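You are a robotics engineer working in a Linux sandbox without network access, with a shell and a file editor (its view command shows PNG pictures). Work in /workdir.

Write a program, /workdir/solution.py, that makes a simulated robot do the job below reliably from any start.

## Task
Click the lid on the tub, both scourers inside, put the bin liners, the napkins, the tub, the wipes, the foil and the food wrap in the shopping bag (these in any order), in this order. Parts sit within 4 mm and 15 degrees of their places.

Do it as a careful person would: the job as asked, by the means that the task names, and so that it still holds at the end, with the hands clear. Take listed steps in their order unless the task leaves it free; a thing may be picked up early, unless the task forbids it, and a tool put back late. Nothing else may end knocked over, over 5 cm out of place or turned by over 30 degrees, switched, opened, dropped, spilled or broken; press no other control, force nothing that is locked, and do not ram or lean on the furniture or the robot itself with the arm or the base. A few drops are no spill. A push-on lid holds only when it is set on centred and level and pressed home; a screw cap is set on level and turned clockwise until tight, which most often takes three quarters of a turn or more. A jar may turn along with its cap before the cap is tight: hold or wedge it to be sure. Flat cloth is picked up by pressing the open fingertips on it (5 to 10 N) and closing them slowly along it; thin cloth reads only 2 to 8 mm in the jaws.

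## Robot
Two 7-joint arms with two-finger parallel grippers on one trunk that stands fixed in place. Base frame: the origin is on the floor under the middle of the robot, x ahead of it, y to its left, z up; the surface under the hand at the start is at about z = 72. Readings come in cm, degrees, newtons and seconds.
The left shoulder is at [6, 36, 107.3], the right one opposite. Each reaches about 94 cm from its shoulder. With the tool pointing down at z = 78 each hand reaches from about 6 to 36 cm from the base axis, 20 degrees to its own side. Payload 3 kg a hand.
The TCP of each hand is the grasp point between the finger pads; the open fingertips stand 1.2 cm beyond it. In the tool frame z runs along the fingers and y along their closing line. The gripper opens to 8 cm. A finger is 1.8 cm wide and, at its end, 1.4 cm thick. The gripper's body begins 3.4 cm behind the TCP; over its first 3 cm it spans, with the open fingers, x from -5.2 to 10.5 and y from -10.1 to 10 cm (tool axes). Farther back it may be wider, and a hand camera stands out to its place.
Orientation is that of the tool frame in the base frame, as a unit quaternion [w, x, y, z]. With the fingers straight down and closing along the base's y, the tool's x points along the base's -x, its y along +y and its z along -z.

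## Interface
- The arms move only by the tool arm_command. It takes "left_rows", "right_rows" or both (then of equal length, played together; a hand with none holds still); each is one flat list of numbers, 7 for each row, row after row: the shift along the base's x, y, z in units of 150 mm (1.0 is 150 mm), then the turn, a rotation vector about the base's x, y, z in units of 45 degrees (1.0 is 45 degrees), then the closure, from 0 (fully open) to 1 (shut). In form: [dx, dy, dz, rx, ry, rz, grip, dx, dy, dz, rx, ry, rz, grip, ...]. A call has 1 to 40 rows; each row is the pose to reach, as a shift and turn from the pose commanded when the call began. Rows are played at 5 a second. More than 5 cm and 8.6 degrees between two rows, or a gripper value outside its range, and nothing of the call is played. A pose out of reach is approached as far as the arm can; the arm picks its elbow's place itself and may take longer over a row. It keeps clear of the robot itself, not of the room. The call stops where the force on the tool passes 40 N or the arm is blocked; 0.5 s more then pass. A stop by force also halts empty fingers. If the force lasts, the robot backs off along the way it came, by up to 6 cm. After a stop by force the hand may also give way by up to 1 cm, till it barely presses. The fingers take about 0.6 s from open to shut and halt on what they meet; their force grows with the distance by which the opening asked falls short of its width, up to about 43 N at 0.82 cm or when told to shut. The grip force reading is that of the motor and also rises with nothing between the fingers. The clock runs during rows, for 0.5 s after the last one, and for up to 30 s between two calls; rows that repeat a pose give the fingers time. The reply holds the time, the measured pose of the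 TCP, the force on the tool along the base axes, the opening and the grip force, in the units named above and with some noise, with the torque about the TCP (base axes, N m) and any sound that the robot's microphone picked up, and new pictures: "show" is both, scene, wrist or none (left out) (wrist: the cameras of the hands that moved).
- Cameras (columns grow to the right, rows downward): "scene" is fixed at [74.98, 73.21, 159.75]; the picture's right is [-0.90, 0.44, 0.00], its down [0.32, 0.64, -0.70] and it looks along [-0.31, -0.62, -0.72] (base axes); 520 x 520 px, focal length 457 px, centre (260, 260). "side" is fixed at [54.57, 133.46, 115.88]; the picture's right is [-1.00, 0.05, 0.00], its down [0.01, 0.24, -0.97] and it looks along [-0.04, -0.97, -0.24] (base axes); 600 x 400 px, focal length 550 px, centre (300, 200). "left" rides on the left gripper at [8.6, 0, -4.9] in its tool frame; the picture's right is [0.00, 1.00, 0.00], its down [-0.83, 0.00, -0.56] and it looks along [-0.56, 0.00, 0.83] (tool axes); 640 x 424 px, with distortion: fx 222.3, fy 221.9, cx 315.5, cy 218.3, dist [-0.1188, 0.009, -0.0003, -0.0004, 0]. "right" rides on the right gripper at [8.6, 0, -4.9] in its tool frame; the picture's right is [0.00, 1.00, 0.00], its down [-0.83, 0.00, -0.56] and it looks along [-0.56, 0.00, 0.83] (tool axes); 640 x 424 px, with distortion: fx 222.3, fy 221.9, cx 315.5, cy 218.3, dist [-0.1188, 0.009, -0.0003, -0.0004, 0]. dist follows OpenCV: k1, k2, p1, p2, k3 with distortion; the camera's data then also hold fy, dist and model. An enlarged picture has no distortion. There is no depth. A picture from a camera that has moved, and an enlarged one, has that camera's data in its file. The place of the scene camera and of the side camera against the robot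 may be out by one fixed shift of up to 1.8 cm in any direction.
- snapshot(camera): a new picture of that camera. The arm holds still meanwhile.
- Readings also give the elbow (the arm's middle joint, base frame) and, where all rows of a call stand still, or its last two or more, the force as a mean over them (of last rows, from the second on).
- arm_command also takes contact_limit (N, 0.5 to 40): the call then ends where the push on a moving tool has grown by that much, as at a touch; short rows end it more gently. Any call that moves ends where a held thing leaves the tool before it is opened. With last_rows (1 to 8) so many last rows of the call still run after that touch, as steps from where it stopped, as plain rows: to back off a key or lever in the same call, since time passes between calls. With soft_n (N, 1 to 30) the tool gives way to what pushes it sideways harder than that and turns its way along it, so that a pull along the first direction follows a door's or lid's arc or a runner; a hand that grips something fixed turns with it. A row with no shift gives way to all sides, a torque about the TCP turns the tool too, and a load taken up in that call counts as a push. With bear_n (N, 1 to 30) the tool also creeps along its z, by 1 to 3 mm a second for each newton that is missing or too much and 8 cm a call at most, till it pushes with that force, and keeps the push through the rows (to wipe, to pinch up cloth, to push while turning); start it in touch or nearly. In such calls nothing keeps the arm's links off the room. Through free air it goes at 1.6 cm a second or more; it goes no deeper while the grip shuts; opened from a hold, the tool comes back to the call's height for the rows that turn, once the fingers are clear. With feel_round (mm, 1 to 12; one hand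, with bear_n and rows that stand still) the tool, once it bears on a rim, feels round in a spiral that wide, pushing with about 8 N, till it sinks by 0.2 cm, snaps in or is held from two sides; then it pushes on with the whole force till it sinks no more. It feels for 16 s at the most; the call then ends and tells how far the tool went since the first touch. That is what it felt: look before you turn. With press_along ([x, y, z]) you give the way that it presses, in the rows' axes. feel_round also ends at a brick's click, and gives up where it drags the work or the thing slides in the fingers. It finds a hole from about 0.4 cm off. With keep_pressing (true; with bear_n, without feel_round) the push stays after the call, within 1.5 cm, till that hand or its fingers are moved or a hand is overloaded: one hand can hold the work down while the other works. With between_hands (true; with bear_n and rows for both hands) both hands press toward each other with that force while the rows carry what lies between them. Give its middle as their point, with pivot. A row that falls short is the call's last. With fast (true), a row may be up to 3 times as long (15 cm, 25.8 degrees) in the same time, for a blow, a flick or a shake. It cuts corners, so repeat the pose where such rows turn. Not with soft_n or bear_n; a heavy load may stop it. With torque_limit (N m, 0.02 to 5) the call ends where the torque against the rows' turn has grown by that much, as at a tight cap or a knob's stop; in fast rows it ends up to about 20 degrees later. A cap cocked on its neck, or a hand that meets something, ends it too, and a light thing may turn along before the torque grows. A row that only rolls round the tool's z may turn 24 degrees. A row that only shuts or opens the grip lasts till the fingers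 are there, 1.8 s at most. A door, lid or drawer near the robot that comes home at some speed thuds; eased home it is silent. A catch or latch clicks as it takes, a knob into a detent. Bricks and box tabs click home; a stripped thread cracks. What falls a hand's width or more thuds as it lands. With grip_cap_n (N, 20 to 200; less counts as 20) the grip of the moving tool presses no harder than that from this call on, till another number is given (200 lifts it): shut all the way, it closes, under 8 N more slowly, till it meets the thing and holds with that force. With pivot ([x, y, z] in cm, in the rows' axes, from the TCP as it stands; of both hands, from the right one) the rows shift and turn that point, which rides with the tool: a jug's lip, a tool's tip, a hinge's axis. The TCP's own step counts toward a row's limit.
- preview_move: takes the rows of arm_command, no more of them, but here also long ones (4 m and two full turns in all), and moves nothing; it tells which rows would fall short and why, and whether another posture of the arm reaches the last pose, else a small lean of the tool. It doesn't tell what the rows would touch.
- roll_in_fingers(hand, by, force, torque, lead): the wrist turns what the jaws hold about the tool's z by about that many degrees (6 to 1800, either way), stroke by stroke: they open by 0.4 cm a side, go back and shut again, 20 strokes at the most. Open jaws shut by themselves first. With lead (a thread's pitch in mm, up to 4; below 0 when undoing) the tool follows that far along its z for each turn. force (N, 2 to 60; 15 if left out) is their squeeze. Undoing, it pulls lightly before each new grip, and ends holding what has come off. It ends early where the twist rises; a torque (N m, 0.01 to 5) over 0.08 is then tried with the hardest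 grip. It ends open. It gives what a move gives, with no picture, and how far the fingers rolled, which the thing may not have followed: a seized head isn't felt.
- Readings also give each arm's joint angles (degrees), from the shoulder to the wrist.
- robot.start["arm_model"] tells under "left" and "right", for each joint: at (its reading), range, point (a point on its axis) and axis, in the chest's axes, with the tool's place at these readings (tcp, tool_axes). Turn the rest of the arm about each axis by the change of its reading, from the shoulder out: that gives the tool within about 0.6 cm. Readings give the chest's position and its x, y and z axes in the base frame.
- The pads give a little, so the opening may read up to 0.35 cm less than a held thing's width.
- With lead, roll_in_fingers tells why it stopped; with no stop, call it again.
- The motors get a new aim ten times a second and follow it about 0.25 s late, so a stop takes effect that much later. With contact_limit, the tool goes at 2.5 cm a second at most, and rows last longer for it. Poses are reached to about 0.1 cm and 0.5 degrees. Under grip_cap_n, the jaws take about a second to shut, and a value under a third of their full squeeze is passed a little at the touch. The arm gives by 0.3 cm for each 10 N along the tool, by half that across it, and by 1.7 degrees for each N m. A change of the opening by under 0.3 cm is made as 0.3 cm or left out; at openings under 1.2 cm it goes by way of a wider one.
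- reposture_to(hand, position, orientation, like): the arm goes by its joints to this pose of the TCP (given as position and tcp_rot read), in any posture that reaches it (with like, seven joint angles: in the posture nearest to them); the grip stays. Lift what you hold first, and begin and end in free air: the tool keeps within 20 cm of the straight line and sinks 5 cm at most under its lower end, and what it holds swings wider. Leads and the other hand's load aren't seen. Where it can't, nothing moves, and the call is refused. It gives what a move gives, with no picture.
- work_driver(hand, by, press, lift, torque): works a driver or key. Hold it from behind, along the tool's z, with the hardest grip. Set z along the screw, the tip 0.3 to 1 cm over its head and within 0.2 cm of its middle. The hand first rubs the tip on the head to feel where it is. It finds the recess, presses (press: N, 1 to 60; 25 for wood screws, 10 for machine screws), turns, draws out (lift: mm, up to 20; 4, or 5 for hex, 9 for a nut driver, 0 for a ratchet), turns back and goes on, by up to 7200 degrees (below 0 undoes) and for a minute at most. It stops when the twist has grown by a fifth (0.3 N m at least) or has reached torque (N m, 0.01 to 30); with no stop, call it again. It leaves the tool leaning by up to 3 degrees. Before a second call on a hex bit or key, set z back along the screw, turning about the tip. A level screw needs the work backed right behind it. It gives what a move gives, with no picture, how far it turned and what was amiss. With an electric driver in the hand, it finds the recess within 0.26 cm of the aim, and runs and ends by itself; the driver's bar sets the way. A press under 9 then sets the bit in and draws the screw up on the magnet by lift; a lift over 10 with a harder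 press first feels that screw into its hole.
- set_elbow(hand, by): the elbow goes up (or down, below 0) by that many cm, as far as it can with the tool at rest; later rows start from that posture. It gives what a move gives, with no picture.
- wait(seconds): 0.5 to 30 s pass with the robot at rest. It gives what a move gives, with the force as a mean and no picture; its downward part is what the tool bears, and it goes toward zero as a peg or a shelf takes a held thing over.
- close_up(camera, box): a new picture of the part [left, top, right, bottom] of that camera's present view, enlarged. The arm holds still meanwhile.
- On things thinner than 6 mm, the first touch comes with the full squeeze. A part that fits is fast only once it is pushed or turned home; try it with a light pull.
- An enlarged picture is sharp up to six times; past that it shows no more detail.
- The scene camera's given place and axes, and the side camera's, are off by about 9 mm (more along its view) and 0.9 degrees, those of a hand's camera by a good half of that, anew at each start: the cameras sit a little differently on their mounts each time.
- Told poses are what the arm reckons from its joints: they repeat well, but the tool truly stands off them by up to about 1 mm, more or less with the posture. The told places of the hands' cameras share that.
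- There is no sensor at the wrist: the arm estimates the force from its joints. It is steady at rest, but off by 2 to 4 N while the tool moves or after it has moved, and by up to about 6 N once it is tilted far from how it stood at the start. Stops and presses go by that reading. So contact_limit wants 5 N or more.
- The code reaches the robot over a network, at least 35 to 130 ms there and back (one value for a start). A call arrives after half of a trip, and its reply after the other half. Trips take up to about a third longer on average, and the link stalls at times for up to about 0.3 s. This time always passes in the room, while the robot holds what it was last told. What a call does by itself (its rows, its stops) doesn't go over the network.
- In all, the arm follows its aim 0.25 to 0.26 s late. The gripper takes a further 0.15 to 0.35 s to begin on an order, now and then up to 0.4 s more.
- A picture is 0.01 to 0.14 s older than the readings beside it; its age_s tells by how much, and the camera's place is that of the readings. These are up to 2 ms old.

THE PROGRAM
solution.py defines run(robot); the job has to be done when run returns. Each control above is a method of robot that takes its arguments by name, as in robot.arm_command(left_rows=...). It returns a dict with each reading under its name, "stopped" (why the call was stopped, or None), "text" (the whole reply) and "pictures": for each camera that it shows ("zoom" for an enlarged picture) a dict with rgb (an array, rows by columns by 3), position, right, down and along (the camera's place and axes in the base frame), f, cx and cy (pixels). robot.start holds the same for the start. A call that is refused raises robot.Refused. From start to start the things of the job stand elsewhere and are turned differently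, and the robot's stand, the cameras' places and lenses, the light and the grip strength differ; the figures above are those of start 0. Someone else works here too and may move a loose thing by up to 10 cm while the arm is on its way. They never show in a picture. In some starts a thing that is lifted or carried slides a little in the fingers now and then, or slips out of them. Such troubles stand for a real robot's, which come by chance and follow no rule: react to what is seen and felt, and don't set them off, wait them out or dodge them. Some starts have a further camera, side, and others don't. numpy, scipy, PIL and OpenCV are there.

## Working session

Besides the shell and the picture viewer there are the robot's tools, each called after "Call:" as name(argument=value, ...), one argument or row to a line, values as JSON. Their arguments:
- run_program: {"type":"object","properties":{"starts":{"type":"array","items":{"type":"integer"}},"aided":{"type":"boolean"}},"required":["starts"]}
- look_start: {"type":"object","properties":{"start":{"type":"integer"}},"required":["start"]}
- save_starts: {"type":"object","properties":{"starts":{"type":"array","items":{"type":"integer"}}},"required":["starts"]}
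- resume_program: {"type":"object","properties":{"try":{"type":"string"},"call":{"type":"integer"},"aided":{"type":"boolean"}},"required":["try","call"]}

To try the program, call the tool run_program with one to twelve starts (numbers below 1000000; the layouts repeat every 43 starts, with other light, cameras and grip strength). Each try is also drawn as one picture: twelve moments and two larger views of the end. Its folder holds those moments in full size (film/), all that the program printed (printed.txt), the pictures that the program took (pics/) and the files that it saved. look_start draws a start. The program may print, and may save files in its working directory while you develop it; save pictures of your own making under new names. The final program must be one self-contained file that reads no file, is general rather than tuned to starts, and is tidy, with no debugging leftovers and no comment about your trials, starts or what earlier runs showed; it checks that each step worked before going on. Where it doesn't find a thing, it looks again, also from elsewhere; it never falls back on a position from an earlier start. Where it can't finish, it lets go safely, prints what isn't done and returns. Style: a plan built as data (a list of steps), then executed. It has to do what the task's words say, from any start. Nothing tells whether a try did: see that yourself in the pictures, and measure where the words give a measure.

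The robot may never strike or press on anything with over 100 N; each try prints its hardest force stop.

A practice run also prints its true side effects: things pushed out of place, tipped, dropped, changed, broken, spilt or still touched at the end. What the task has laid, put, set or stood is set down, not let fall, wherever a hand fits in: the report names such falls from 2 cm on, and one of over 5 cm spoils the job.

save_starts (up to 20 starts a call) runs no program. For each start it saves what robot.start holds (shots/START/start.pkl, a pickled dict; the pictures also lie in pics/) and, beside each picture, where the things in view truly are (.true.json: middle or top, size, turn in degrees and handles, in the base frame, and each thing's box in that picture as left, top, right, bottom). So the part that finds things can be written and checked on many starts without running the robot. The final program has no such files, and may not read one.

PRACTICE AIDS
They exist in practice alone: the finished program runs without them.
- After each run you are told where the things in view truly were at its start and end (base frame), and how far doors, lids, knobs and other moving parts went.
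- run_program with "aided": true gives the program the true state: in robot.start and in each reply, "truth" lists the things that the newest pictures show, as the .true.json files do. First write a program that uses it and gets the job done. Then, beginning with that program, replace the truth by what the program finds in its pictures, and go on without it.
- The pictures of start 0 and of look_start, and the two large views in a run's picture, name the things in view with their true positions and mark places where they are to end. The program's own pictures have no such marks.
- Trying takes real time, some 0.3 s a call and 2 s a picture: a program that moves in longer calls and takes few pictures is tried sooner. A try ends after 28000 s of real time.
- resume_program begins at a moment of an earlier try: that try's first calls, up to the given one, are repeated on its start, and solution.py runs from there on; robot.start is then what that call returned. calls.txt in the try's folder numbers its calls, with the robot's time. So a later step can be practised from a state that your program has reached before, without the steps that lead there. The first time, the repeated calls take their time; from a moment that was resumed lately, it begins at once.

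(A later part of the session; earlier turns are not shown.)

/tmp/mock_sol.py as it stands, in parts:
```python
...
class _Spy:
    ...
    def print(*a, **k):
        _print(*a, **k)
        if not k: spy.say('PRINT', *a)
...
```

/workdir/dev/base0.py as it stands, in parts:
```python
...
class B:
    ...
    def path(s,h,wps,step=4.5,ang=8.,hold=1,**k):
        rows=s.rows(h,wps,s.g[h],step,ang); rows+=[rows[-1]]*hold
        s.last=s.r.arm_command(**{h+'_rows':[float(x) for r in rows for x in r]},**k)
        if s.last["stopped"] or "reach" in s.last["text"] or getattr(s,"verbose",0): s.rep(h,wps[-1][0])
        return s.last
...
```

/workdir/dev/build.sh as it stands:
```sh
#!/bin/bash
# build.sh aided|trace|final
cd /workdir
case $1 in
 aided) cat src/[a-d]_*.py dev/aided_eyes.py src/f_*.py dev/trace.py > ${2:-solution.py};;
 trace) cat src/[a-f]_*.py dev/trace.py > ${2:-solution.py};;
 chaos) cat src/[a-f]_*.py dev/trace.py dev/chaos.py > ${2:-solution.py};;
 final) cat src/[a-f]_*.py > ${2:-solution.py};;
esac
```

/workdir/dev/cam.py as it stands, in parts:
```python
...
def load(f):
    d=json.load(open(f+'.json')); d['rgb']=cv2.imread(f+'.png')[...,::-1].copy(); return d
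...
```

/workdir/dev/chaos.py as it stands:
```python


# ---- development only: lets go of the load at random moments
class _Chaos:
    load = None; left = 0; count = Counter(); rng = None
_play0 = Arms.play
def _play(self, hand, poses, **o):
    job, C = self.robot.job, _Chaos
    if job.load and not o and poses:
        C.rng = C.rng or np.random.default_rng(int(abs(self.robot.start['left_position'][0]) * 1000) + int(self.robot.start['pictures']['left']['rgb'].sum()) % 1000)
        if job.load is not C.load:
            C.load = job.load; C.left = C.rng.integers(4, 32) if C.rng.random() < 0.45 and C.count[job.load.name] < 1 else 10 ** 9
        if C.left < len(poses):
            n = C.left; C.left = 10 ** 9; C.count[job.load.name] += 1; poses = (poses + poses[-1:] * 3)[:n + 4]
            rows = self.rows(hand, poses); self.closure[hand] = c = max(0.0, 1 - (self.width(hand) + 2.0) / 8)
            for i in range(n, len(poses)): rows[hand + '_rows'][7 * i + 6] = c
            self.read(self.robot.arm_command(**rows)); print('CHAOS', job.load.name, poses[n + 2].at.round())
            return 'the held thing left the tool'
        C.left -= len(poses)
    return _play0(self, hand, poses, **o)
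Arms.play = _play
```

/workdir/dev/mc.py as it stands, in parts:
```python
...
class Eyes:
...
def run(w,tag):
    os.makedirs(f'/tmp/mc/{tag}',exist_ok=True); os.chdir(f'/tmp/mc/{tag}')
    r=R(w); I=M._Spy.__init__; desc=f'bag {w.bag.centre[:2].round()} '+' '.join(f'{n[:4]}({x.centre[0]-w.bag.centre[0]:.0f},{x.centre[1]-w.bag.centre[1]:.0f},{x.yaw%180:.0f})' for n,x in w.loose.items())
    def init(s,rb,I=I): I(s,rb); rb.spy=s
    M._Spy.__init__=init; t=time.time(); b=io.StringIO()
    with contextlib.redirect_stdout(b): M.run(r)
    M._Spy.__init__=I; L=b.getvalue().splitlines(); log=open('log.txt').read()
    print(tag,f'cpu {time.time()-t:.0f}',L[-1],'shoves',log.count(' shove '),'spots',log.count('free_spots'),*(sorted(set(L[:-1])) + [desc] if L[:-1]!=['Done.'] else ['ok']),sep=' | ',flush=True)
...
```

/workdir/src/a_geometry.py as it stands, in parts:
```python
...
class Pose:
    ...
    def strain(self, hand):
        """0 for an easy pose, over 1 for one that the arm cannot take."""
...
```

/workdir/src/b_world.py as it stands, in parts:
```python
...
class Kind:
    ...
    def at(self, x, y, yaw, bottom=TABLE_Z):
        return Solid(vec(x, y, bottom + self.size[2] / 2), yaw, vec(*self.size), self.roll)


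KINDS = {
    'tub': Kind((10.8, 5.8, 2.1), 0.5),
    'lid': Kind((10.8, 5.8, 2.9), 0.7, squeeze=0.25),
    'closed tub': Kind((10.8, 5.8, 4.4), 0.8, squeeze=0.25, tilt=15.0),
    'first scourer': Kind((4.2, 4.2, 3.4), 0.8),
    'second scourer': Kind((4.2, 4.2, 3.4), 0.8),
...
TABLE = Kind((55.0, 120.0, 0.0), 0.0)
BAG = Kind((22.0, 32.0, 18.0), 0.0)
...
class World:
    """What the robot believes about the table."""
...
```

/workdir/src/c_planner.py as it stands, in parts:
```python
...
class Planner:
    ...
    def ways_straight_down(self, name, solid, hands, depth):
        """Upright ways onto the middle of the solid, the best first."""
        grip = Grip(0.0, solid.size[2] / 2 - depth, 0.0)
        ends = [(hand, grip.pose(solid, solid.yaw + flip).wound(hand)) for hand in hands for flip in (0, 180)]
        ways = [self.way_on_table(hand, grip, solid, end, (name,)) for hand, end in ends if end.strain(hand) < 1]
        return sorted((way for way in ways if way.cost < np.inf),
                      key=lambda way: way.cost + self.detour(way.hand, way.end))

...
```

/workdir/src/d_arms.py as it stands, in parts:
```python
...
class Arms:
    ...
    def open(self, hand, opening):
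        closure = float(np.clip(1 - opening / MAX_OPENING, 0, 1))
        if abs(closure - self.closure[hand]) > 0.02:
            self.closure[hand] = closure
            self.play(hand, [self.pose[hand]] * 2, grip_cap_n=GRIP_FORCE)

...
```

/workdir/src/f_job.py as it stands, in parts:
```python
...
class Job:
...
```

```bash
cd /workdir; cat src/a_geometry.py src/b_world.py
```

```text
"""Close the scourer tub and pack the shopping bag.

Lengths are in cm, angles in degrees, forces in N, all in the robot's base frame.
"""
import heapq
import re
from collections import Counter
from dataclasses import dataclass, field, replace
from functools import lru_cache
from itertools import chain, count, islice, product
from operator import itemgetter

import cv2
import numpy as np
from scipy import ndimage
from scipy.spatial import ConvexHull
from scipy.spatial.transform import Rotation

# --------------------------------------------------------------------------- shapes

TABLE_Z = 72.0
UP = np.array([0.0, 0.0, 1.0])
UNCHECKED = 1.0         # the doubt about a place that no picture has borne out yet
LOST = np.inf


def vec(*values):
    return np.array(values, float)


def unit(v):
    return v / np.linalg.norm(v)


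def about(axis, degrees):
    """Rotation matrix about axis 0, 1 or 2."""
    c, s = np.cos(np.radians(degrees)), np.sin(np.radians(degrees))
    i, j = (axis + 1) % 3, (axis + 2) % 3
    m = np.eye(3)
    m[i, i], m[i, j], m[j, i], m[j, j] = c, -s, s, c
    return m


def heading(yaw):
    return about(2, yaw)[:, 0]


def bearing(v):
    return np.degrees(np.arctan2(v[1], v[0]))


def nearest_turn(angle, to, period=360.0):
    return (angle - to + period / 2) % period - period / 2 + to


@lru_cache(maxsize=None)
def shell(xs, ys, zs, spacing):
    """Points on the surface of the box that spans the three ranges."""
    axes = [np.linspace(a, b, int(np.ceil(abs(b - a) / spacing)) + 1) for a, b in (xs, ys, zs)]
    points = np.array(list(product(*axes)))
    return points[((points == [xs[0], ys[0], zs[0]]) | (points == [xs[1], ys[1], zs[1]])).any(1)]


@dataclass(frozen=True, eq=False)
class Solid:
    """An upright box, or a roll lying along its length; yaw is the heading of the length."""
    centre: np.ndarray
    yaw: float
    size: np.ndarray
    roll: bool = False
    doubt: float = UNCHECKED
    proof: float = 1.0      # the merit of the best match that has shown it to be there
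    overturned: bool = False

    @property
    def bottom(self):
        return self.centre[2] - self.size[2] / 2

    @property
    def top(self):
        return self.centre[2] + self.size[2] / 2

    def shifted(self, by):
        return replace(self, centre=self.centre + by)

    def outer(self, points):
        return np.asarray(points, float) @ about(2, self.yaw).T + self.centre

    def inner(self, points):
        return (np.asarray(points, float) - self.centre) @ about(2, self.yaw)

    def surface(self, spacing=2.5):
        half = self.size / 2
        points = shell(*zip(-half, half), spacing).copy()
        if self.roll:
            points[:, 1:] *= half[1] / np.maximum(np.hypot(*points[:, 1:].T), half[1])[:, None]
        return self.outer(points)

    def distance(self, points):
        """Signed distance from each point to the surface."""
        q = np.abs(self.inner(points))
        if self.roll:
            q = np.stack([q[..., 0], np.hypot(q[..., 1], q[..., 2])], -1) - self.size[:2] / 2
        else:
            q = q - self.size / 2
        return np.linalg.norm(np.maximum(q, 0), axis=-1) + np.minimum(q.max(-1), 0)

    def hides(self, eye, points, margin=0.0):
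        """Whether the box round the solid lies between the eye and each point."""
        start = self.inner(eye)
        faces = np.multiply.outer((-1, 1), self.size / 2 + margin) - start
        crossings = faces[:, None] / (self.inner(points) - start + 1e-9)
        return crossings.min(0).max(1).clip(0) < crossings.max(0).min(1).clip(max=1)

    def height_at(self, points):
        """Height of the upper side under each point; 0 beside the solid."""
        q = np.abs(self.inner(points))
        rise = np.sqrt(np.maximum(self.size[2] ** 2 / 4 - self.roll * q[:, 1] ** 2, 0))
        return np.where((q[:, :2] < self.size[:2] / 2).all(1), self.centre[2] + rise, 0.0)


def gap(points, solids):
    """Least distance from the points to any of the solids, counted up to 5 cm."""
    low, high = points.min(0) - 5.0, points.max(0) + 5.0
    near = [s for s in solids
            if np.linalg.norm(s.centre - s.centre.clip(low, high)) < np.linalg.norm(s.size) / 2]
    return min([5.0] + [solid.distance(points).min() for solid in near])


# --------------------------------------------------------------------------- the hand

FINGERS_DOWN = np.diag([-1.0, 1.0, -1.0])
MAX_OPENING = 8.0
FINGERTIP = 1.2
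CAMERA_AT = vec(8.6, 0.0, -4.9)
HAND_BODY = np.vstack([
    shell((-2.0, 2.0), (-10.1, 10.1), (-6.0, -3.4), 2.1),
    shell((-2.8, 2.8), (-10.1, 10.1), (-11.0, -6.5), 2.9),
    shell((-5.2, -3.0), (-1.8, 1.8), (-9.0, -5.0), 2.2),
    shell((7.3, 10.5), (-1.3, 1.3), (-8.0, -4.3), 2.0),
    shell((-2.8, 2.8), (-9.0, 9.0), (-15.0, -12.0), 3.0),
    shell((-4.0, 4.0), (-4.0, 4.0), (-24.0, -15.0), 4.0)])
FINGER = np.array([(x, y, z)
                   for z, ys in ((1.2, (0, 0.7, 1.45)), (0.4, (0, 1.45)), (-0.45, (0, 1.45)),
                                 (-1.3, (1.0, 2.0)), (-2.1, (1.2, 2.55)), (-3.4, (1.2, 2.55)))
                   for y in ys for x in (-0.9, 0.9)])
SHOULDERS = {'left': vec(6.0, 36.0, 107.3), 'right': vec(6.0, -36.0, 107.3)}
WRIST_MIDDLE = {'left': -45.0, 'right': 45.0}


@dataclass(frozen=True, eq=False)
class Pose:
    """A pose of the TCP. Pitch leans the hand about its closing line and raises the camera."""
    at: np.ndarray
    yaw: float
    pitch: float = 0.0
    roll: float = 0.0

    @property
    def axes(self):
        return about(2, self.yaw) @ about(0, self.roll) @ about(1, self.pitch) @ FINGERS_DOWN

    def shifted(self, by):
        return replace(self, at=self.at + by)

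    def raised(self, by):
        """The pose lifted square to its closing line."""
        return self.shifted(by * (about(2, self.yaw) @ about(0, self.roll))[:, 2])

    def level_with(self, z):
        return replace(self, at=vec(self.at[0], self.at[1], z))

    def towards(self, other, t):
        return Pose(*(a + t * (b - a) for a, b in zip(vars(self).values(), vars(other).values())))

    def away_from(self, other):
        """Distance and turn between two poses."""
        turn = vec(self.yaw - other.yaw, self.pitch - other.pitch, self.roll - other.roll)
        return np.linalg.norm(self.at - other.at), np.linalg.norm(turn)

    def is_near(self, other, distance, turn):
        return all(np.less(self.away_from(other), (distance, turn)))

    def fingers(self, opening):
        finger = FINGER + [0, opening / 2, 0]
        return np.vstack([finger, finger * [1, -1, 1]]) @ self.axes.T + self.at

    def wrist(self, hand):
        """Centre of the wrist, and the way from the shoulder to it across the tool."""
        along = self.axes[:, 2]
        flange = self.at - 21.0 * along
        out = flange - SHOULDERS[hand]
        out = unit(out - along * (out @ along))
        return flange - 8.8 * out, out

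    def body(self, hand):
        centre, out = self.wrist(hand)
        along = self.axes[:, 2]
        housing = centre + np.array(list(product((-5, 0, 5), (-5, 0, 5), (4.5,)))) @ [
            out, np.cross(along, out), along]
        return np.vstack([HAND_BODY @ self.axes.T + self.at, housing])

    def twist(self, hand):
        """How far the last joint is turned from the middle of its range."""
        out, axes = self.wrist(hand)[1], self.axes
        return nearest_turn(np.degrees(np.arctan2(-out @ axes[:, 1], -out @ axes[:, 0])) - WRIST_MIDDLE[hand], 0)

    def wound(self, hand):
        """The same pose, with its yaw counted the way the last joint can turn."""
        yaw = bearing(self.at - SHOULDERS[hand]) + WRIST_MIDDLE[hand] + self.twist(hand)
        return replace(self, yaw=nearest_turn(self.yaw, yaw))

    def strain(self, hand):
        """0 for an easy pose, over 1 for one that the arm cannot take."""
        arm = self.wrist(hand)[0] - SHOULDERS[hand]
        stretch = np.linalg.norm(arm)
        to_tool, to_forearm = np.degrees(np.arccos(np.clip(
            [arm @ self.axes[:, 2] / stretch, (stretch ** 2 + 478) / (78.6 * stretch)], -1, 1)))
        return max(0.0, (stretch - 62.0) / 9.3, (26.0 - stretch) / 6.5,
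                   (abs(self.twist(hand)) - 120.0) / 34.0, (to_forearm - to_tool + 2.0) / 20.0)


# --------------------------------------------------------------------------- the things

@dataclass(frozen=True)
class Kind:
    size: tuple
    depth: float            # how far under its top the TCP takes it
    roll: bool = False
    squeeze: float = None   # how far the jaws press into a thing that gives
    tilt: float = 0.0       # how far off level it is carried
    fins: float = 0.0       # the length of its flat ends, which neither bear nor give a hold
    period: int = 180       # the turn after which it looks the same

    def at(self, x, y, yaw, bottom=TABLE_Z):
        return Solid(vec(x, y, bottom + self.size[2] / 2), yaw, vec(*self.size), self.roll)


KINDS = {
    'tub': Kind((10.8, 5.8, 2.1), 0.5),
    'lid': Kind((10.8, 5.8, 2.9), 0.7, squeeze=0.25),
    'closed tub': Kind((10.8, 5.8, 4.4), 0.8, squeeze=0.25, tilt=15.0),
    'first scourer': Kind((4.2, 4.2, 3.4), 0.8),
    'second scourer': Kind((4.2, 4.2, 3.4), 0.8),
    'bin liners': Kind((8.5, 5.2, 5.2), 2.0, roll=True),
    'napkins': Kind((11.0, 5.6, 4.2), 1.4, squeeze=1.2),
    'wipes': Kind((12.7, 5.9, 3.3), 1.3, squeeze=1.2, fins=2.0),
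    'foil': Kind((21.5, 4.2, 4.2), 0.9, period=360),
    'food wrap': Kind((21.0, 4.2, 4.2), 1.5, roll=True, period=360),
}
SCOURERS = ('first scourer', 'second scourer')
POCKET_OFFSET = 2.38        # of each pocket from the middle of the tub
POCKET_FLOOR = 0.4
TABLE = Kind((55.0, 120.0, 0.0), 0.0)
BAG = Kind((22.0, 32.0, 18.0), 0.0)
BAG_FLOOR = 0.3
HANDLE_SIZE = vec(13.6, 14.4, 6.0)
TRAVEL_Z = 98.0
# A slot is x, y and heading in the bag's frame, and the height of its layer. The hand is nearly
# as wide as the bag, so the things lie crosswise in three layers about the middle. The tub
# comes last, since a push on it or on what it lies on can spring its lid.
SLOTS = {
    'food wrap': (0.5, -6.9, 39, 0.0),
    'bin liners': (-2.8, 8.0, 44, 0.0),
    'foil': (0.0, 0.8, 42, 0.0),
    'wipes': (0.8, -4.7, 170, 4.2),
    'napkins': (4.1, 2.6, 0, 4.2),
    'closed tub': (1.2, -1.0, 45, 8.4),
}


class Setback(Exception):
    """Something went wrong that another try may put right; a suspect is a thing to find anew."""

    def __init__(self, message, suspect=None):
        super().__init__(message)
        self.suspect = suspect


@dataclass
class World:
    """What the robot believes about the table."""
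    table: Solid = None
    bag: Solid = None
    loose: dict = field(default_factory=dict)       # things on the table, or fallen into the bag
    packed: dict = field(default_factory=dict)      # things put in the bag, in the bag's frame
    seated: dict = field(default_factory=dict)      # scourers in the tub: -1 or 1, the end
    covered: bool = False                           # whether the lid lies on the tub
    drooping: list = None                           # handles over the opening, if known: 1 near, -1 far

    def knows(self, name):
        return name in self.loose and self.loose[name].doubt < LOST

    def lose(self, name, near):
        """The thing is to be looked for; till it is found, its last place is kept clear of."""
        self.loose[name] = replace(KINDS[name].at(*near.centre[:2], near.yaw), doubt=LOST)

    def cover(self):
        tub = self.loose.pop('tub')
        self.loose.pop('lid', None)
        self.loose['closed tub'] = KINDS['closed tub'].at(*tub.centre[:2], tub.yaw)
        self.covered = True

    def uncover(self):
        whole = self.loose.pop('closed tub')
        self.lose('tub', whole)
        self.lose('lid', whole)
        self.covered = False

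    def unbagged(self):
        """The names of the things that should be lying about or be in a hand."""
        merged = ('tub', 'lid') if self.covered else ('closed tub',)
        return [name for name in KINDS if name not in (*merged, *self.seated, *self.packed)]

    def pocket(self, end):
        """Where a scourer sits in that end of the tub."""
        tub = self.loose['tub']
        return KINDS[SCOURERS[0]].at(*tub.outer([end * POCKET_OFFSET, 0, 0])[:2], tub.yaw, tub.bottom + POCKET_FLOOR)

    def is_lost(self, name):
        return name in self.loose and not self.knows(name)

    def from_bag(self, solid):
        return replace(solid, centre=self.bag.outer(solid.centre), yaw=solid.yaw + self.bag.yaw)

    def pack(self, name, solid):
        self.packed[name] = replace(solid, centre=self.bag.inner(solid.centre),
                                    yaw=solid.yaw - self.bag.yaw)

    def contents(self):
        return [self.from_bag(solid) for solid in self.packed.values()]

    def handles(self):
        """The room that the handles take when both hang outwards."""
        reach = (BAG.size[0] + HANDLE_SIZE[0]) / 2
        return [self.from_bag(Solid(vec(side * reach, 0, 7.5), 0.0, HANDLE_SIZE)) for side in (-1, 1)]

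    def furniture(self):
        """The sill along the table's far edge and the window behind it, with a margin."""
        edge = self.table.size[0] / 2
        return [Solid(self.table.outer([edge + start + 20, 0, 0]), self.table.yaw, vec(40, 400, 2 * height))
                for start, height in ((0.4, 4.6), (5.4, 150.0))]

    def others(self, *names):
        solids = [solid for name, solid in self.loose.items() if name not in names]
        if 'tub' in self.loose and 'tub' not in names:
            solids += [self.pocket(end) for end in self.seated.values()]
        return solids

    def obstacles(self, *names):
        bag = self.contents() if 'bag' in names else [replace(self.bag, size=self.bag.size + 0.6)]
        return self.others(*names) + bag + self.furniture()

    def is_in_bag(self, solid):
        return self.room_in_bag(solid.surface(50.0)) > -1.5

    def is_on_wall(self, solid):
        """Whether the solid lies across a wall of the bag, which it then holds down."""
        return gap(solid.surface(), [self.bag]) < -1.0 and not self.is_in_bag(solid)

    def on_table(self, solid, margin):
        corners = self.table.inner(solid.surface(50.0))[:, :2]
        return (np.abs(corners) < self.table.size[:2] / 2 - margin).all()

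    def room_in_bag(self, points):
        """Least distance from the points under the rim to the bag's walls."""
        inside = self.bag.inner(points[points[:, 2] < self.bag.top + 0.5])
        return (self.bag.size[:2] / 2 - 0.1 - np.abs(inside[:, :2])).min(initial=5.0)

    def rested_in_bag(self, solid):
        """The solid lowered onto what is in the bag, the slope it settles at, and how far it is from tipping."""
        sole = solid.size * shell((-0.5, 0.5), (-0.5, 0.5), (0.0, 0.0), 0.06)
        under, heights = solid.outer(sole), np.full(len(sole), TABLE_Z + BAG_FLOOR)
        for name, other in zip(self.packed, self.contents()):
            on_fin = np.abs(other.inner(under)[:, 0]) > other.size[0] / 2 - KINDS[name].fins
            heights = np.maximum(heights, other.height_at(under) - 0.6 * other.size[2] * on_fin)
        faces = ConvexHull(np.vstack([sole + np.outer(heights, UP), 0 * UP])).equations
        *slope, level = min((-face[[0, 1, 3]] / face[2] for face in faces if face[2] > 0.01), key=itemgetter(2))
        support = cv2.convexHull(sole[heights > sole[:, :2] @ slope + level - 0.35, :2].astype(np.float32))
        margin = cv2.pointPolygonTest(support, (0, 0), True)
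        return solid.shifted(UP * (heights.max() - solid.bottom)), np.hypot(*slope), margin
```

```bash
cd /workdir; cat dev/mc.py; ls runs/123_start1089; head -c 3000 runs/123_start1089/calls.txt
```

```text
# kinematic Monte Carlo of the planner on random layouts: mc.py first last
import sys,os,pickle,importlib.util,numpy as np,time,io,contextlib
sys.path.insert(0,'/workdir/dev')
from scipy.spatial.transform import Rotation as Rot
out=f'/tmp/mc_sol_{os.getpid()}.py'; os.system(f'/workdir/dev/build.sh trace {out}')
sp=importlib.util.spec_from_file_location('ms',out); M=importlib.util.module_from_spec(sp); sys.modules['ms']=M; sp.loader.exec_module(M); os.remove(out)
from dataclasses import replace
START=pickle.load(open('/workdir/shots/0/start.pkl','rb'))
BAGS=[(52.4,-4),(42.4,-14),(62.4,6),(47.4,-9),(62.4,6),(47.4,-19),(52.4,-4),(47.4,-9),(47.4,1),(62.4,6),(42.4,36),(42.4,-14),(62.4,-4),(52.4,-4),(52.4,-4),(62.4,-4),(47.5,-29),(42.4,-44),(47.4,1),(57.4,1),(42.4,-4),(47.4,1),(42.4,-4),(47.4,-9),(52.4,-4),(47.4,1),(62.4,-14),(47.5,-29),(47.4,1),(52.4,6)]
def layout(seed):
    g=np.random.default_rng(seed); w=M.World(); b=np.array(BAGS[g.integers(30)])
    w.bag=replace(M.BAG.at(b[0]-.6,b[1],0.),doubt=.3); w.table=M.TABLE.at(b[0]+10.05,b[1],0.)
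    L=((-16,33),(10,50),None)
    reg={'foil':((-12,-4),(-43,-25),0),'food wrap':((-5,6),(-45,-27),90),'wipes':((5,32),(-50,-28),None),'napkins':((8,33),(-32,-10),None),'tub':L,'lid':L,'bin liners':L,'first scourer':L,'second scourer':L}
    for n,(xs,ys,yw) in reg.items():
        for i in range(9999):
            yaw=g.uniform(-180,180) if yw is None or i>500 else 90+g.normal(0,7)+180*g.integers(2)
            s=replace(M.KINDS[n].at(b[0]+g.uniform(*xs),b[1]+g.uniform(*ys),yaw),doubt=.2)
            if w.on_table(s,1.0) and M.gap(s.surface(1.),w.others())>1.8 and M.gap(s.surface(1.),[w.bag])>(1.8 if seed<100 else 1.1) and min(np.linalg.norm((s.centre-x)[:2]) for x in M.SHOULDERS.values())<86: break
        else: return layout(seed+100000)
        w.loose[n]=s
    return w
class Eyes:
    def __init__(s,robot,world,arms): s.w,s.arms,s.robot=world,arms,robot; vars(world).update(vars(robot._r.world)); s.folded=False; s.n=0
    def observe(s,hand,load=None,picture=None):
        w=s.w
        for n,x in list(w.loose.items()):
            if n in M.SCOURERS and 'tub' in w.loose:
                e=[e for e in (1,-1) if np.linalg.norm((w.pocket(e).centre-x.centre)[:2])<.5]
                if e: w.seated[n]=e[0]; del w.loose[n]; continue
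            w.loose[n]=replace(x,doubt=.2)
        for n,x in list(w.packed.items()): w.packed[n]=replace(x,doubt=.2)
        w.bag=replace(w.bag,doubt=.3)
        if w.drooping is None: w.drooping=[] if s.robot._r.folded else [1]
        return s.arms.pose[hand].at
M.Eyes=Eyes
ha=M.Planner.handle_arc
def ha2(s,wall):
    r=ha(s,wall); s.arms.robot._r.folded=bool(r); return r
M.Planner.handle_arc=ha2
class R:
    class Refused(Exception): pass
    def __init__(s,world):
        s.start=START; s.world=world; s.folded=False; s.r={k:v for k,v in s.start.items() if k not in('pictures','truth')}; s.r['text']=''
    def preview_move(s,**k): return dict(text='ok')
    def arm_command(s,**k):
        h='left' if 'left_rows' in k else 'right'; rows=np.reshape(k[h+'_rows'],(-1,7)); assert len(rows)<=40
        pp=np.vstack([[0]*3,rows[:,:3]*15]); assert np.linalg.norm(np.diff(pp,axis=0),axis=1).max()<5
        rr=Rot.from_rotvec(np.vstack([[0]*3,rows[:,3:6]*45]),degrees=True); assert np.degrees((rr[1:]*rr[:-1].inv()).magnitude()).max()<8.6
        r=dict(s.r); r[h+'_position']=list((np.array(r[h+'_position'])+pp[-1]).round(2)); w,x,y,z=r[h+'_tcp_rot']
        x,y,z,w=(rr[-1]*Rot.from_quat([x,y,z,w])).as_quat(); r[h+'_tcp_rot']=[w,x,y,z]; r['time']=round(r['time']+.2*len(rows)+.6,1)
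        j=s.spy.job; r['text']='heard: snap' if k.get('contact_limit',0)>20 else ''; r['stopped']=None
        t=j.load.solid if j.load else min(j.world.loose.values(),key=lambda t:t.distance(r[h+'_position']),default=None)
        want=8*(1-rows[-1,6]); on=t is not None and (j.load or t.distance(r[h+'_position'])<.1) and want<t.size[1]
        r[h+'_grip_width']=t.size[1]-.1 if on else want; r[h+'_finger_force']=5*bool(on)
        r[h+'_position']=[float(v) for v in r[h+'_position']]; s.r=r; return r
def run(w,tag):
    os.makedirs(f'/tmp/mc/{tag}',exist_ok=True); os.chdir(f'/tmp/mc/{tag}')
    r=R(w); I=M._Spy.__init__; desc=f'bag {w.bag.centre[:2].round()} '+' '.join(f'{n[:4]}({x.centre[0]-w.bag.centre[0]:.0f},{x.centre[1]-w.bag.centre[1]:.0f},{x.yaw%180:.0f})' for n,x in w.loose.items())
    def init(s,rb,I=I): I(s,rb); rb.spy=s
    M._Spy.__init__=init; t=time.time(); b=io.StringIO()
    with contextlib.redirect_stdout(b): M.run(r)
    M._Spy.__init__=I; L=b.getvalue().splitlines(); log=open('log.txt').read()
    print(tag,f'cpu {time.time()-t:.0f}',L[-1],'shoves',log.count(' shove '),'spots',log.count('free_spots'),*(sorted(set(L[:-1])) + [desc] if L[:-1]!=['Done.'] else ['ok']),sep=' | ',flush=True)
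if __name__=='__main__':
    for n in (range(int(sys.argv[1]),int(sys.argv[2])) if len(sys.argv)==3 else map(int,sys.argv[2:])): run(layout(n),n)
calls.txt
film
film.png
pics
printed.txt
solution.py
1 2.4 s preview_move
2 5.5 s arm_command
3 7.1 s arm_command
4 7.2 s snapshot
5 10.2 s preview_move
6 12.7 s arm_command
7 12.8 s snapshot
8 14.3 s preview_move
9 16.5 s arm_command
10 18.8 s arm_command
11 18.9 s snapshot
12 20.6 s preview_move
13 21.9 s arm_command
14 22.0 s snapshot
15 22.9 s preview_move
16 25.1 s arm_command
17 25.2 s snapshot
18 27.3 s preview_move
19 29.1 s arm_command
20 29.1 s snapshot
21 39.8 s preview_move
22 39.9 s preview_move
23 42.5 s arm_command
24 42.5 s snapshot
25 43.7 s preview_move
26 43.8 s preview_move
27 45.6 s arm_command
28 45.6 s snapshot
29 47.1 s preview_move
30 47.2 s preview_move
31 48.0 s arm_command
32 49.5 s arm_command
33 49.6 s snapshot
34 52.6 s arm_command
35 55.0 s arm_command
36 56.1 s arm_command
37 57.9 s arm_command
38 58.0 s preview_move
39 59.2 s arm_command
40 59.2 s snapshot
41 60.4 s preview_move
42 61.1 s arm_command
43 62.9 s arm_command
44 65.1 s arm_command
45 66.4 s arm_command
46 67.8 s arm_command
47 69.0 s arm_command
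48 69.0 s snapshot
49 76.5 s preview_move
50 76.6 s preview_move
51 78.0 s arm_command
52 78.1 s snapshot
53 79.2 s preview_move
54 79.3 s preview_move
55 80.1 s arm_command
56 81.3 s arm_command
57 81.3 s snapshot
58 84.3 s arm_command
59 86.7 s arm_command
60 87.8 s arm_command
61 89.0 s arm_command
62 89.1 s preview_move
63 89.9 s arm_command
64 89.9 s snapshot
65 90.9 s preview_move
66 91.7 s arm_command
67 93.4 s arm_command
68 95.6 s arm_command
69 96.9 s arm_command
70 98.3 s arm_command
71 99.6 s arm_command
72 99.7 s snapshot
73 100.9 s preview_move
74 101.0 s preview_move
75 102.8 s arm_command
76 105.2 s arm_command
77 105.2 s snapshot
78 105.7 s preview_move
79 105.8 s preview_move
80 107.6 s arm_command
81 107.6 s snapshot
82 109.7 s preview_move
83 109.8 s preview_move
84 110.5 s arm_command
85 111.9 s arm_command
86 113.1 s arm_command
87 113.1 s snapshot
88 116.1 s arm_command
89 118.7 s arm_command
90 119.8 s arm_command
91 121.0 s arm_command
92 121.1 s preview_move
93 122.9 s arm_command
94 125.2 s arm_command
95 125.3 s snapshot
96 125.6 s preview_move
97 127.4 s arm_command
98 127.5 s snapshot
99 128.5 s preview_move
100 129.2 s arm_command
101 131.0 s arm_command
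102 132.9 s arm_command
103 134.3 s arm_command
104 135.7 s arm_command
105 136.8 s arm_command
106 136.9 s snapshot
107 143.8 s preview_move
108 143.8 s preview_move
109 144.8 s arm_command
110 144.9 s snapshot
111 145.9 s preview_move
112 145.9 s preview_move
113 146.7 s arm_command
114 148.1 s arm_command
115 149.2 s arm_command
116 149.3 s snapshot
117 152.3 s arm_command
118 154.8 s arm_command
119 156.0 s arm_command
120 157.2 s arm_command
121 157.3 s preview_move
122 158.0 s arm_command
123 158.1 s snapshot
124 158.9 s preview_move
125 159.6 s arm_command
126 161.4 s arm_command
127 163.6 s arm_command
128 164.9 s arm_command
129 166.3 s arm_command
130 167.4 s arm_command
131 167.6 s snapshot
132 174.1 s preview_move
133 174.2 s preview_move
134 175.0 s arm_command
135 17
```

```bash
cd /workdir; ls shots | tr '\n' ' '; ls shots/14 shots/14/pics; python3 - <<'E'
import json
d=json.load(open('/workdir/shots/14/pics/000_scene.true.json'))
print(json.dumps(d)[:3000])
E
ls dev; for r in runs/12[123]_*; do echo -n "$(basename $r | sed 's/_start/:/') $(tail -1 $r/calls.txt | cut -d' ' -f1,2)  |  "; done
```

```text
0 1 10 11 12 13 14 15 16 17 18 19 2 20 21 22 23 24 25 26 27 28 29 3 4 5 6 7 8 9 shots/14:
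pics
start.pkl

shots/14/pics:
000_left.json
000_left.png
000_left.true.json
000_right.json
000_right.png
000_right.true.json
000_scene.json
000_scene.png
000_scene.true.json
000_side.json
000_side.png
000_side.true.json
{"time_s": 0.0, "things": [{"name": "tub", "centre": [69.6, 9.3, 73.0], "size": [10.8, 5.8, 2.1], "yaw": 56.0, "tilt": 0, "foot_top_z": [72.0, 74.1], "box": [129, 369, 180, 432]}, {"name": "steel scourer", "centre": [49.3, 32.4, 73.7], "size": [4.2, 4.2, 3.4], "yaw": -153.0, "tilt": 0, "foot_top_z": [72.0, 75.4], "box": [337, 434, 368, 467]}, {"name": "steel scourer", "centre": [40.4, 15.7, 73.7], "size": [4.2, 4.2, 3.4], "yaw": 147.0, "tilt": 0, "foot_top_z": [72.0, 75.4], "box": [320, 341, 345, 367]}, {"name": "tub lid", "centre": [68.8, 24.9, 73.4], "size": [10.8, 5.8, 2.9], "yaw": -34.0, "tilt": 0, "foot_top_z": [72.0, 74.9], "box": [158, 446, 244, 500]}, {"name": "bin liners", "centre": [47.9, 22.5, 74.6], "size": [5.2, 5.2, 8.5], "yaw": -2.0, "tilt": 90, "foot_top_z": [72.0, 77.2], "box": [293, 364, 349, 426]}, {"name": "shopping bag", "centre": [52.4, -4.0, 79.2], "corners": [[40.7, 12.0, 72.0], [40.7, -20.0, 72.0], [76.0, -9.0, 87.2], [75.6, 1.2, 86.4]], "top_z": 90.0, "box": [65, 191, 325, 396]}, {"name": "napkins", "centre": [72.3, -21.6, 74.1], "size": [11.0, 5.6, 4.2], "yaw": -153.0, "tilt": 0, "foot_top_z": [72.0, 76.2], "box": [54, 269, 116, 319]}, {"name": "wipes", "centre": [68.7, -40.5, 73.6], "size": [5.9, 12.7, 3.3], "yaw": 156.0, "tilt": 0, "foot_top_z": [72.0, 75.3], "box": [62, 230, 98, 262]}, {"name": "foil", "centre": [43.0, -40.5, 74.1], "size": [21.5, 4.2, 4.2], "yaw": -81.0, "tilt": 0, "foot_top_z": [72.0, 76.2], "box": [156, 190, 186, 209]}, {"name": "food wrap", "centre": [50.8, -37.7, 74.1], "size": [4.2, 21.0, 4.2], "yaw":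 -180.0, "tilt": 0, "foot_top_z": [72.0, 76.2], "box": [138, 203, 156, 214]}]}
aided_eyes.py
base0.py
build.sh
cam.py
cases.py
chaos.py
chaos2.py
dbg.py
ds.py
e1.py
e2.py
e3.py
e4.py
e5.py
e6.py
e7.py
ed.py
ends.py
eye.py
fallback_047.py
fallback_061.py
fallback_070.py
fallback_086.py
fallback_104.py
fallback_119.py
fallback_121.py
fallback_123.py
feas.py
last.py
lg.sh
lowtest.py
m.py
mc.py
mc2.py
mock.py
mocksum.sh
mont.py
pack.py
pack2.py
pm.py
probe.py
resume.py
resume2.py
shots.py
trace.py
truths.py
tumble.py
vis.py
x1.py
x2.py
x3.py
x4.py
x5.py
x6.py
x7.py
xa.sh
xv.sh
y1.py
y2.py
y3.py
y4.py
121:1058 387 508.6  |  121:1059 399 542.2  |  121:1060 362 491.1  |  121:1061 386 521.0  |  121:1062 380 515.7  |  121:1063 396 549.7  |  121:1064 377 504.4  |  121:1065 345 466.2  |  121:1066 406 536.7  |  121:1068 379 458.6  |  121:1069 377 486.9  |  121:1092 431 605.4  |  122:1070 400 533.5  |  122:1071 380 478.7  |  122:1072 403 483.1  |  122:1073 393 499.7  |  122:1074 378 478.7  |  122:1075 348 429.2  |  122:1076 402 499.5  |  122:1077 411 564.4  |  122:1078 398 525.4  |  122:1079 351 455.9  |  122:1080 418 538.8  |  122:1081 372 472.1  |  123:1082 377 458.3  |  123:1083 377 454.2  |  123:1084 464 603.6  |  123:1085 425 553.0  |  123:1087 384 507.4  |  123:1088 399 492.6  |  123:1089 565 698.4  |  123:1090 376 455.0  |  123:1091 442 582.9  |  123:1093 351 429.4  |  123:1094 366 473.8  |  123:1120 385 485.3  |  
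```

```bash
cd /workdir; export OMP_NUM_THREADS=1; cat > dev/h14.py <<'E'
import sys; sys.path.insert(0,'/workdir/dev')
import mc, numpy as np, json
from dataclasses import replace
M=mc.M
mc.Eyes.has_moved=lambda s,h,n: False
mc.Eyes.sees_lid_in_hand=lambda s,h: False
def world(n):
    th=json.load(open(f'/workdir/shots/{n}/pics/000_scene.true.json'))['things']; w=M.World(); sc=list(M.SCOURERS)
    for t in th:
        c=t['centre']; nm=t['name']
        if nm=='shopping bag':
            w.bag=replace(M.BAG.at(c[0]-.6,c[1],0.),doubt=.3); w.table=M.TABLE.at(c[0]+10.05,c[1],0.); continue
        nm={'tub lid':'lid'}.get(nm,nm)
        if nm=='steel scourer': nm=sc.pop(0)
        w.loose[nm]=replace(M.KINDS[nm].at(c[0],c[1],t['yaw']+90*(nm in('wipes','food wrap'))),doubt=.2)
    return w
sd=M.Job.set_down
def sd2(s,goals):
    n=s.load.name; r=sd(s,goals)
    if n in s.world.loose:
        so=s.world.loose[n]
        print('SET',n,so.centre.round(1),round(so.yaw),[(w.hand,round(w.cost,2),round(w.end.strain(w.hand),3)) for w in s.planner.ways_straight_down(n,so,M.SHOULDERS,M.KINDS[n].depth)],file=sys.stderr)
    return r
M.Job.set_down=sd2
if __name__=='__main__':
  for n in map(int,sys.argv[1:]): mc.run(world(n),n)
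E
python3 dev/h14.py 14
```

```text
14 | cpu 28 | end 351.6 | shoves | 0 | spots | 1 | okSET tub [77. 14. 73.] 60 [('left', np.float64(0.17), np.float64(0.506)), ('left', np.float64(0.17), np.float64(0.506))]
```

```bash
cd /workdir; cat dev/trace.py; cat dev/lg.sh
```

```text
# ---- development only: log of calls, pictures and beliefs
import pickle as _pickle, time as _time
class _Spy:
    def __init__(s, robot):
        s._r = robot; s.start = robot.start; s.Refused = robot.Refused; s.n = 0; s.shots = []; s.log = open('log.txt', 'w'); s.t = 0; s.job = None
    def __getattr__(s, name):
        f = getattr(s._r, name)
        def call(**k):
            s.n += 1
            try: r = f(**k)
            except s.Refused as e:
                s.say('REFUSED', name, e); raise
            s.t = r.get('time', s.t)
            if name == 'arm_command':
                h = 'left' if 'left_rows' in k else 'right'
                extra = [x[:160] for x in r['text'].split('\n') if not x.startswith(('left_', 'right_', 'time', 'chest', 'truth', 'stops so', 'left joints', 'right joints')) and 'joints allow' not in x]
                s.say(h[0], len(k[h + '_rows']) // 7, r[h + '_position'], 'F', r[h + '_contact_force'], 'w', r[h + '_grip_width'], 'ff', r[h + '_finger_force'], 'q', [round(x) for x in r[h + '_joint angles']], {a: b for a, b in k.items() if 'rows' not in a and 'cap' not in a} or '', *extra)
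            elif name == 'reposture_to':
                s.say('REPOSTURE', k['hand'], r[k['hand'] + '_joint angles'], r['stopped'])
            elif name == 'preview_move':
                if 'fall short' in r['text']: s.say('preview', r['text'][:300].replace('\n', ' | '))
            elif name in ('snapshot', 'close_up'):
                j = s.job; h = k['camera']
                s.shots.append(dict(n=s.n, t=s.t, hand=h, truth=r.get('truth'), step=s.step, pose=dict(vars(j.arms.pose[h])), width=j.arms.width(h),
                    load=j.load and (j.load.name, dict(vars(j.load.grip))), seated=dict(j.world.seated), packed={n: dict(vars(j.world.from_bag(x))) for n, x in j.world.packed.items()},
                    loose={n: dict(vars(x)) for n, x in j.world.loose.items()}, bag=j.world.bag and dict(vars(j.world.bag)), cam={a: b for a, b in list(r['pictures'].values())[0].items() if a != 'rgb'}))
            return r
        return call
    def say(s, *a):
        print(f'#{s.n} t={s.t}', *a, file=s.log, flush=True)
_run, _attempt, _print, _observe = run, Job.attempt, print, Eyes.observe
def _attempt2(self, action, *arguments):
    spy = self.arms.robot; spy.job = self; spy.step = action.__name__ + ' ' + str(list(arguments)); spy.say('=====', spy.step)
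    return _attempt(self, action, *arguments)
Job.attempt = _attempt2
def _observe2(self, hand, load=None, picture=None):
    w = self.world; state = lambda: {**w.loose, **{'@' + n: x for n, x in w.packed.items()}, 'bag': w.bag, 'table': w.table}
    before = state(); dr = w.drooping; t = _time.process_time(); r = _observe(self, hand, load, picture); spy = self.robot; out = []
    truth = (spy.shots[-1]['truth'] if not picture else None) or []
    for n, x in state().items():
        if x is before.get(n) or (x and before.get(n) and np.linalg.norm(x.centre - before[n].centre) < .05 and x.doubt == before[n].doubt): continue
        if n[0] == '@': x = w.from_bag(x)
        key = {'lid': 'tub lid', 'closed tub': 'tub', 'first scourer': 'steel scourer', 'second scourer': 'steel scourer', 'bag': 'shopping bag'}.get(n.strip('@'), n.strip('@'))
        e = min([np.linalg.norm((x.centre - q['centre'] + ([.7, 0, 0] if n == 'bag' else 0))[:2]) for q in truth if q['name'] == key], default=None)
        out.append(f"{n[:8]} " + ('LOST' if x.doubt == LOST else f"({x.centre[0]:.1f},{x.centre[1]:.1f},{x.yaw:.0f}) d{x.doubt:.2f}" + ('' if e is None else f" e{e:.2f}" + '!!' * bool(e > .5 + x.doubt))))
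    spy.say(f'seen {_time.process_time() - t:.1f}s', '; '.join(out), dict(w.seated) if not w.covered and w.seated else '', f'droop {w.drooping}' if w.drooping != dr else '')
    if not picture:
        spy.shots[-1].update(mount=np.median(self.mountings[hand] or [np.zeros(4)], axis=0), table=w.table and dict(vars(w.table)), covered=w.covered); _pickle.dump(spy.shots, open('shots.pkl', 'wb'))
    return r
Eyes.observe = _observe2
def _moved(self, hand, name):
    known = self.world.loose[name]; f = self.look(hand).track(name, known); s = self.robot.shots[-1]
    s.update(mount=np.median(self.mountings[hand] or [np.zeros(4)], axis=0), table=dict(vars(self.world.table)), covered=self.world.covered)
    d = np.linalg.norm(f.solid.centre - known.centre)
    self.robot.say('LASTLOOK', name, f'| merit {f.merit:.2f} seen {f.seen:.2f} doubt {f.solid.doubt:.2f} shift {d:.2f}')
    return f.merit < POOR_MATCH or f.is_sure and d > 0.9
Eyes.has_moved = _moved
def _wrap(cls, name, fmt):
    f = getattr(cls, name)
    def g(self, *a, **k):
        t = _time.process_time(); r = f(self, *a, **k); self.arms.robot.say(name, f'{_time.process_time() - t:.1f}s', fmt(a, r)); return r
    setattr(cls, name, g)
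def _p(p): return f'{p.at.round(1)} y{p.yaw:.0f} p{p.pitch:.0f} r{p.roll:.0f}'
def _w(w): return w and f'{w.hand} c{w.cost:.1f} {_p(w.end)} o{w.opening:.1f} {w.grip and round(w.grip.along, 2)} step{(w.hover.at - w.end.at)[:2].round(1)}'
_wrap(Planner, 'transfer', lambda a, r: f'{a[0]} {_w(r)}')
_wrap(Planner, 'placement', lambda a, r: f'{a[0]} {_w(r)}')
_wrap(Planner, 'shove', lambda a, r: f'{a[0]} {r and _w(r[0])} {r and r[1].round(1)}')
_wrap(Planner, 'free_spots', lambda a, r: f'{a[0]} {a[2]} {len(r)}')
_wrap(Planner, 'handle_arc', lambda a, r: r and f'{r[0]} {_p(r[1][1])} {_p(r[1][-2])}')
_wrap(Planner, 'viewpoint', lambda a, r: r and f'{r[0]} {_p(r[1])}')
def run(robot):
    global print
    spy = _Spy(robot)
    def print(*a, **k):
        _print(*a, **k)
        if not k: spy.say('PRINT', *a)
    _run(spy)
    _print('end', spy.t)
#!/bin/bash
# lg.sh run_start [from-call] [to-call]: the log without plain moves
awk -v a=${2:-0} -v b=${3:-99999} '{n=substr($1,2)+0} n>=a && n<=b' /workdir/runs/${1/_/_start}/log.txt | if [ -z "$ALL" ]; then awk '!($3=="l"||$3=="r") || /stopped|heard/'; else cat; fi | cut -c1-${W:-230}
```

```bash
cd /workdir; dev/build.sh trace; tail -3 solution.py
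```

```text
        if not k: spy.say('PRINT', *a)
    _run(spy)
    _print('end', spy.t)
```

Call:
run_program(
  starts=[1089],
)

```text
start 1089: the program ran to its end; ended at 576 s after 456 calls; force stops 0; side effects: none; picture: runs/124_start1089/film.png
truly, at the start (base frame, cm): tub middle [69.6, 9.3, 73.0], turned 56.0 degrees; steel scourer middle [49.4, 32.4, 73.7], turned -153.0 degrees; steel scourer middle [40.4, 15.7, 73.7], turned 147.0 degrees; tub lid middle [68.8, 24.9, 73.4], turned -34.0 degrees; bin liners middle [47.9, 22.5, 74.6], turned -2.0 degrees; shopping bag middle [52.4, -4.0, 79.2]; napkins middle [72.3, -21.6, 74.1], turned -153.0 degrees; wipes middle [68.7, -40.5, 73.6], turned 156.0 degrees; foil middle [43.0, -40.6, 74.1], turned -81.0 degrees; food wrap middle [50.7, -37.7, 74.1], turned -180.0 degrees
truly, at the end (base frame, cm): tub middle [53.8, -4.8, 81.0], turned -140.0 degrees; steel scourer middle [51.9, -6.6, 81.9], turned 4.0 degrees; steel scourer middle [55.6, -3.5, 82.2], turned -151.0 degrees; tub lid middle [53.8, -5.0, 82.8], turned 40.0 degrees; bin liners middle [49.7, 3.3, 74.6], turned -46.0 degrees; shopping bag middle [51.7, -3.9, 79.3]; napkins middle [55.9, -0.5, 78.3]; wipes middle [52.5, -8.5, 77.8]; foil middle [51.6, -2.9, 74.2], turned 42.0 degrees; food wrap middle [52.6, -11.0, 74.2], turned 129.0 degrees
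Setback: the lid slipped out
Setback: the place of the wipes has changed
Done.
end 576.1
```

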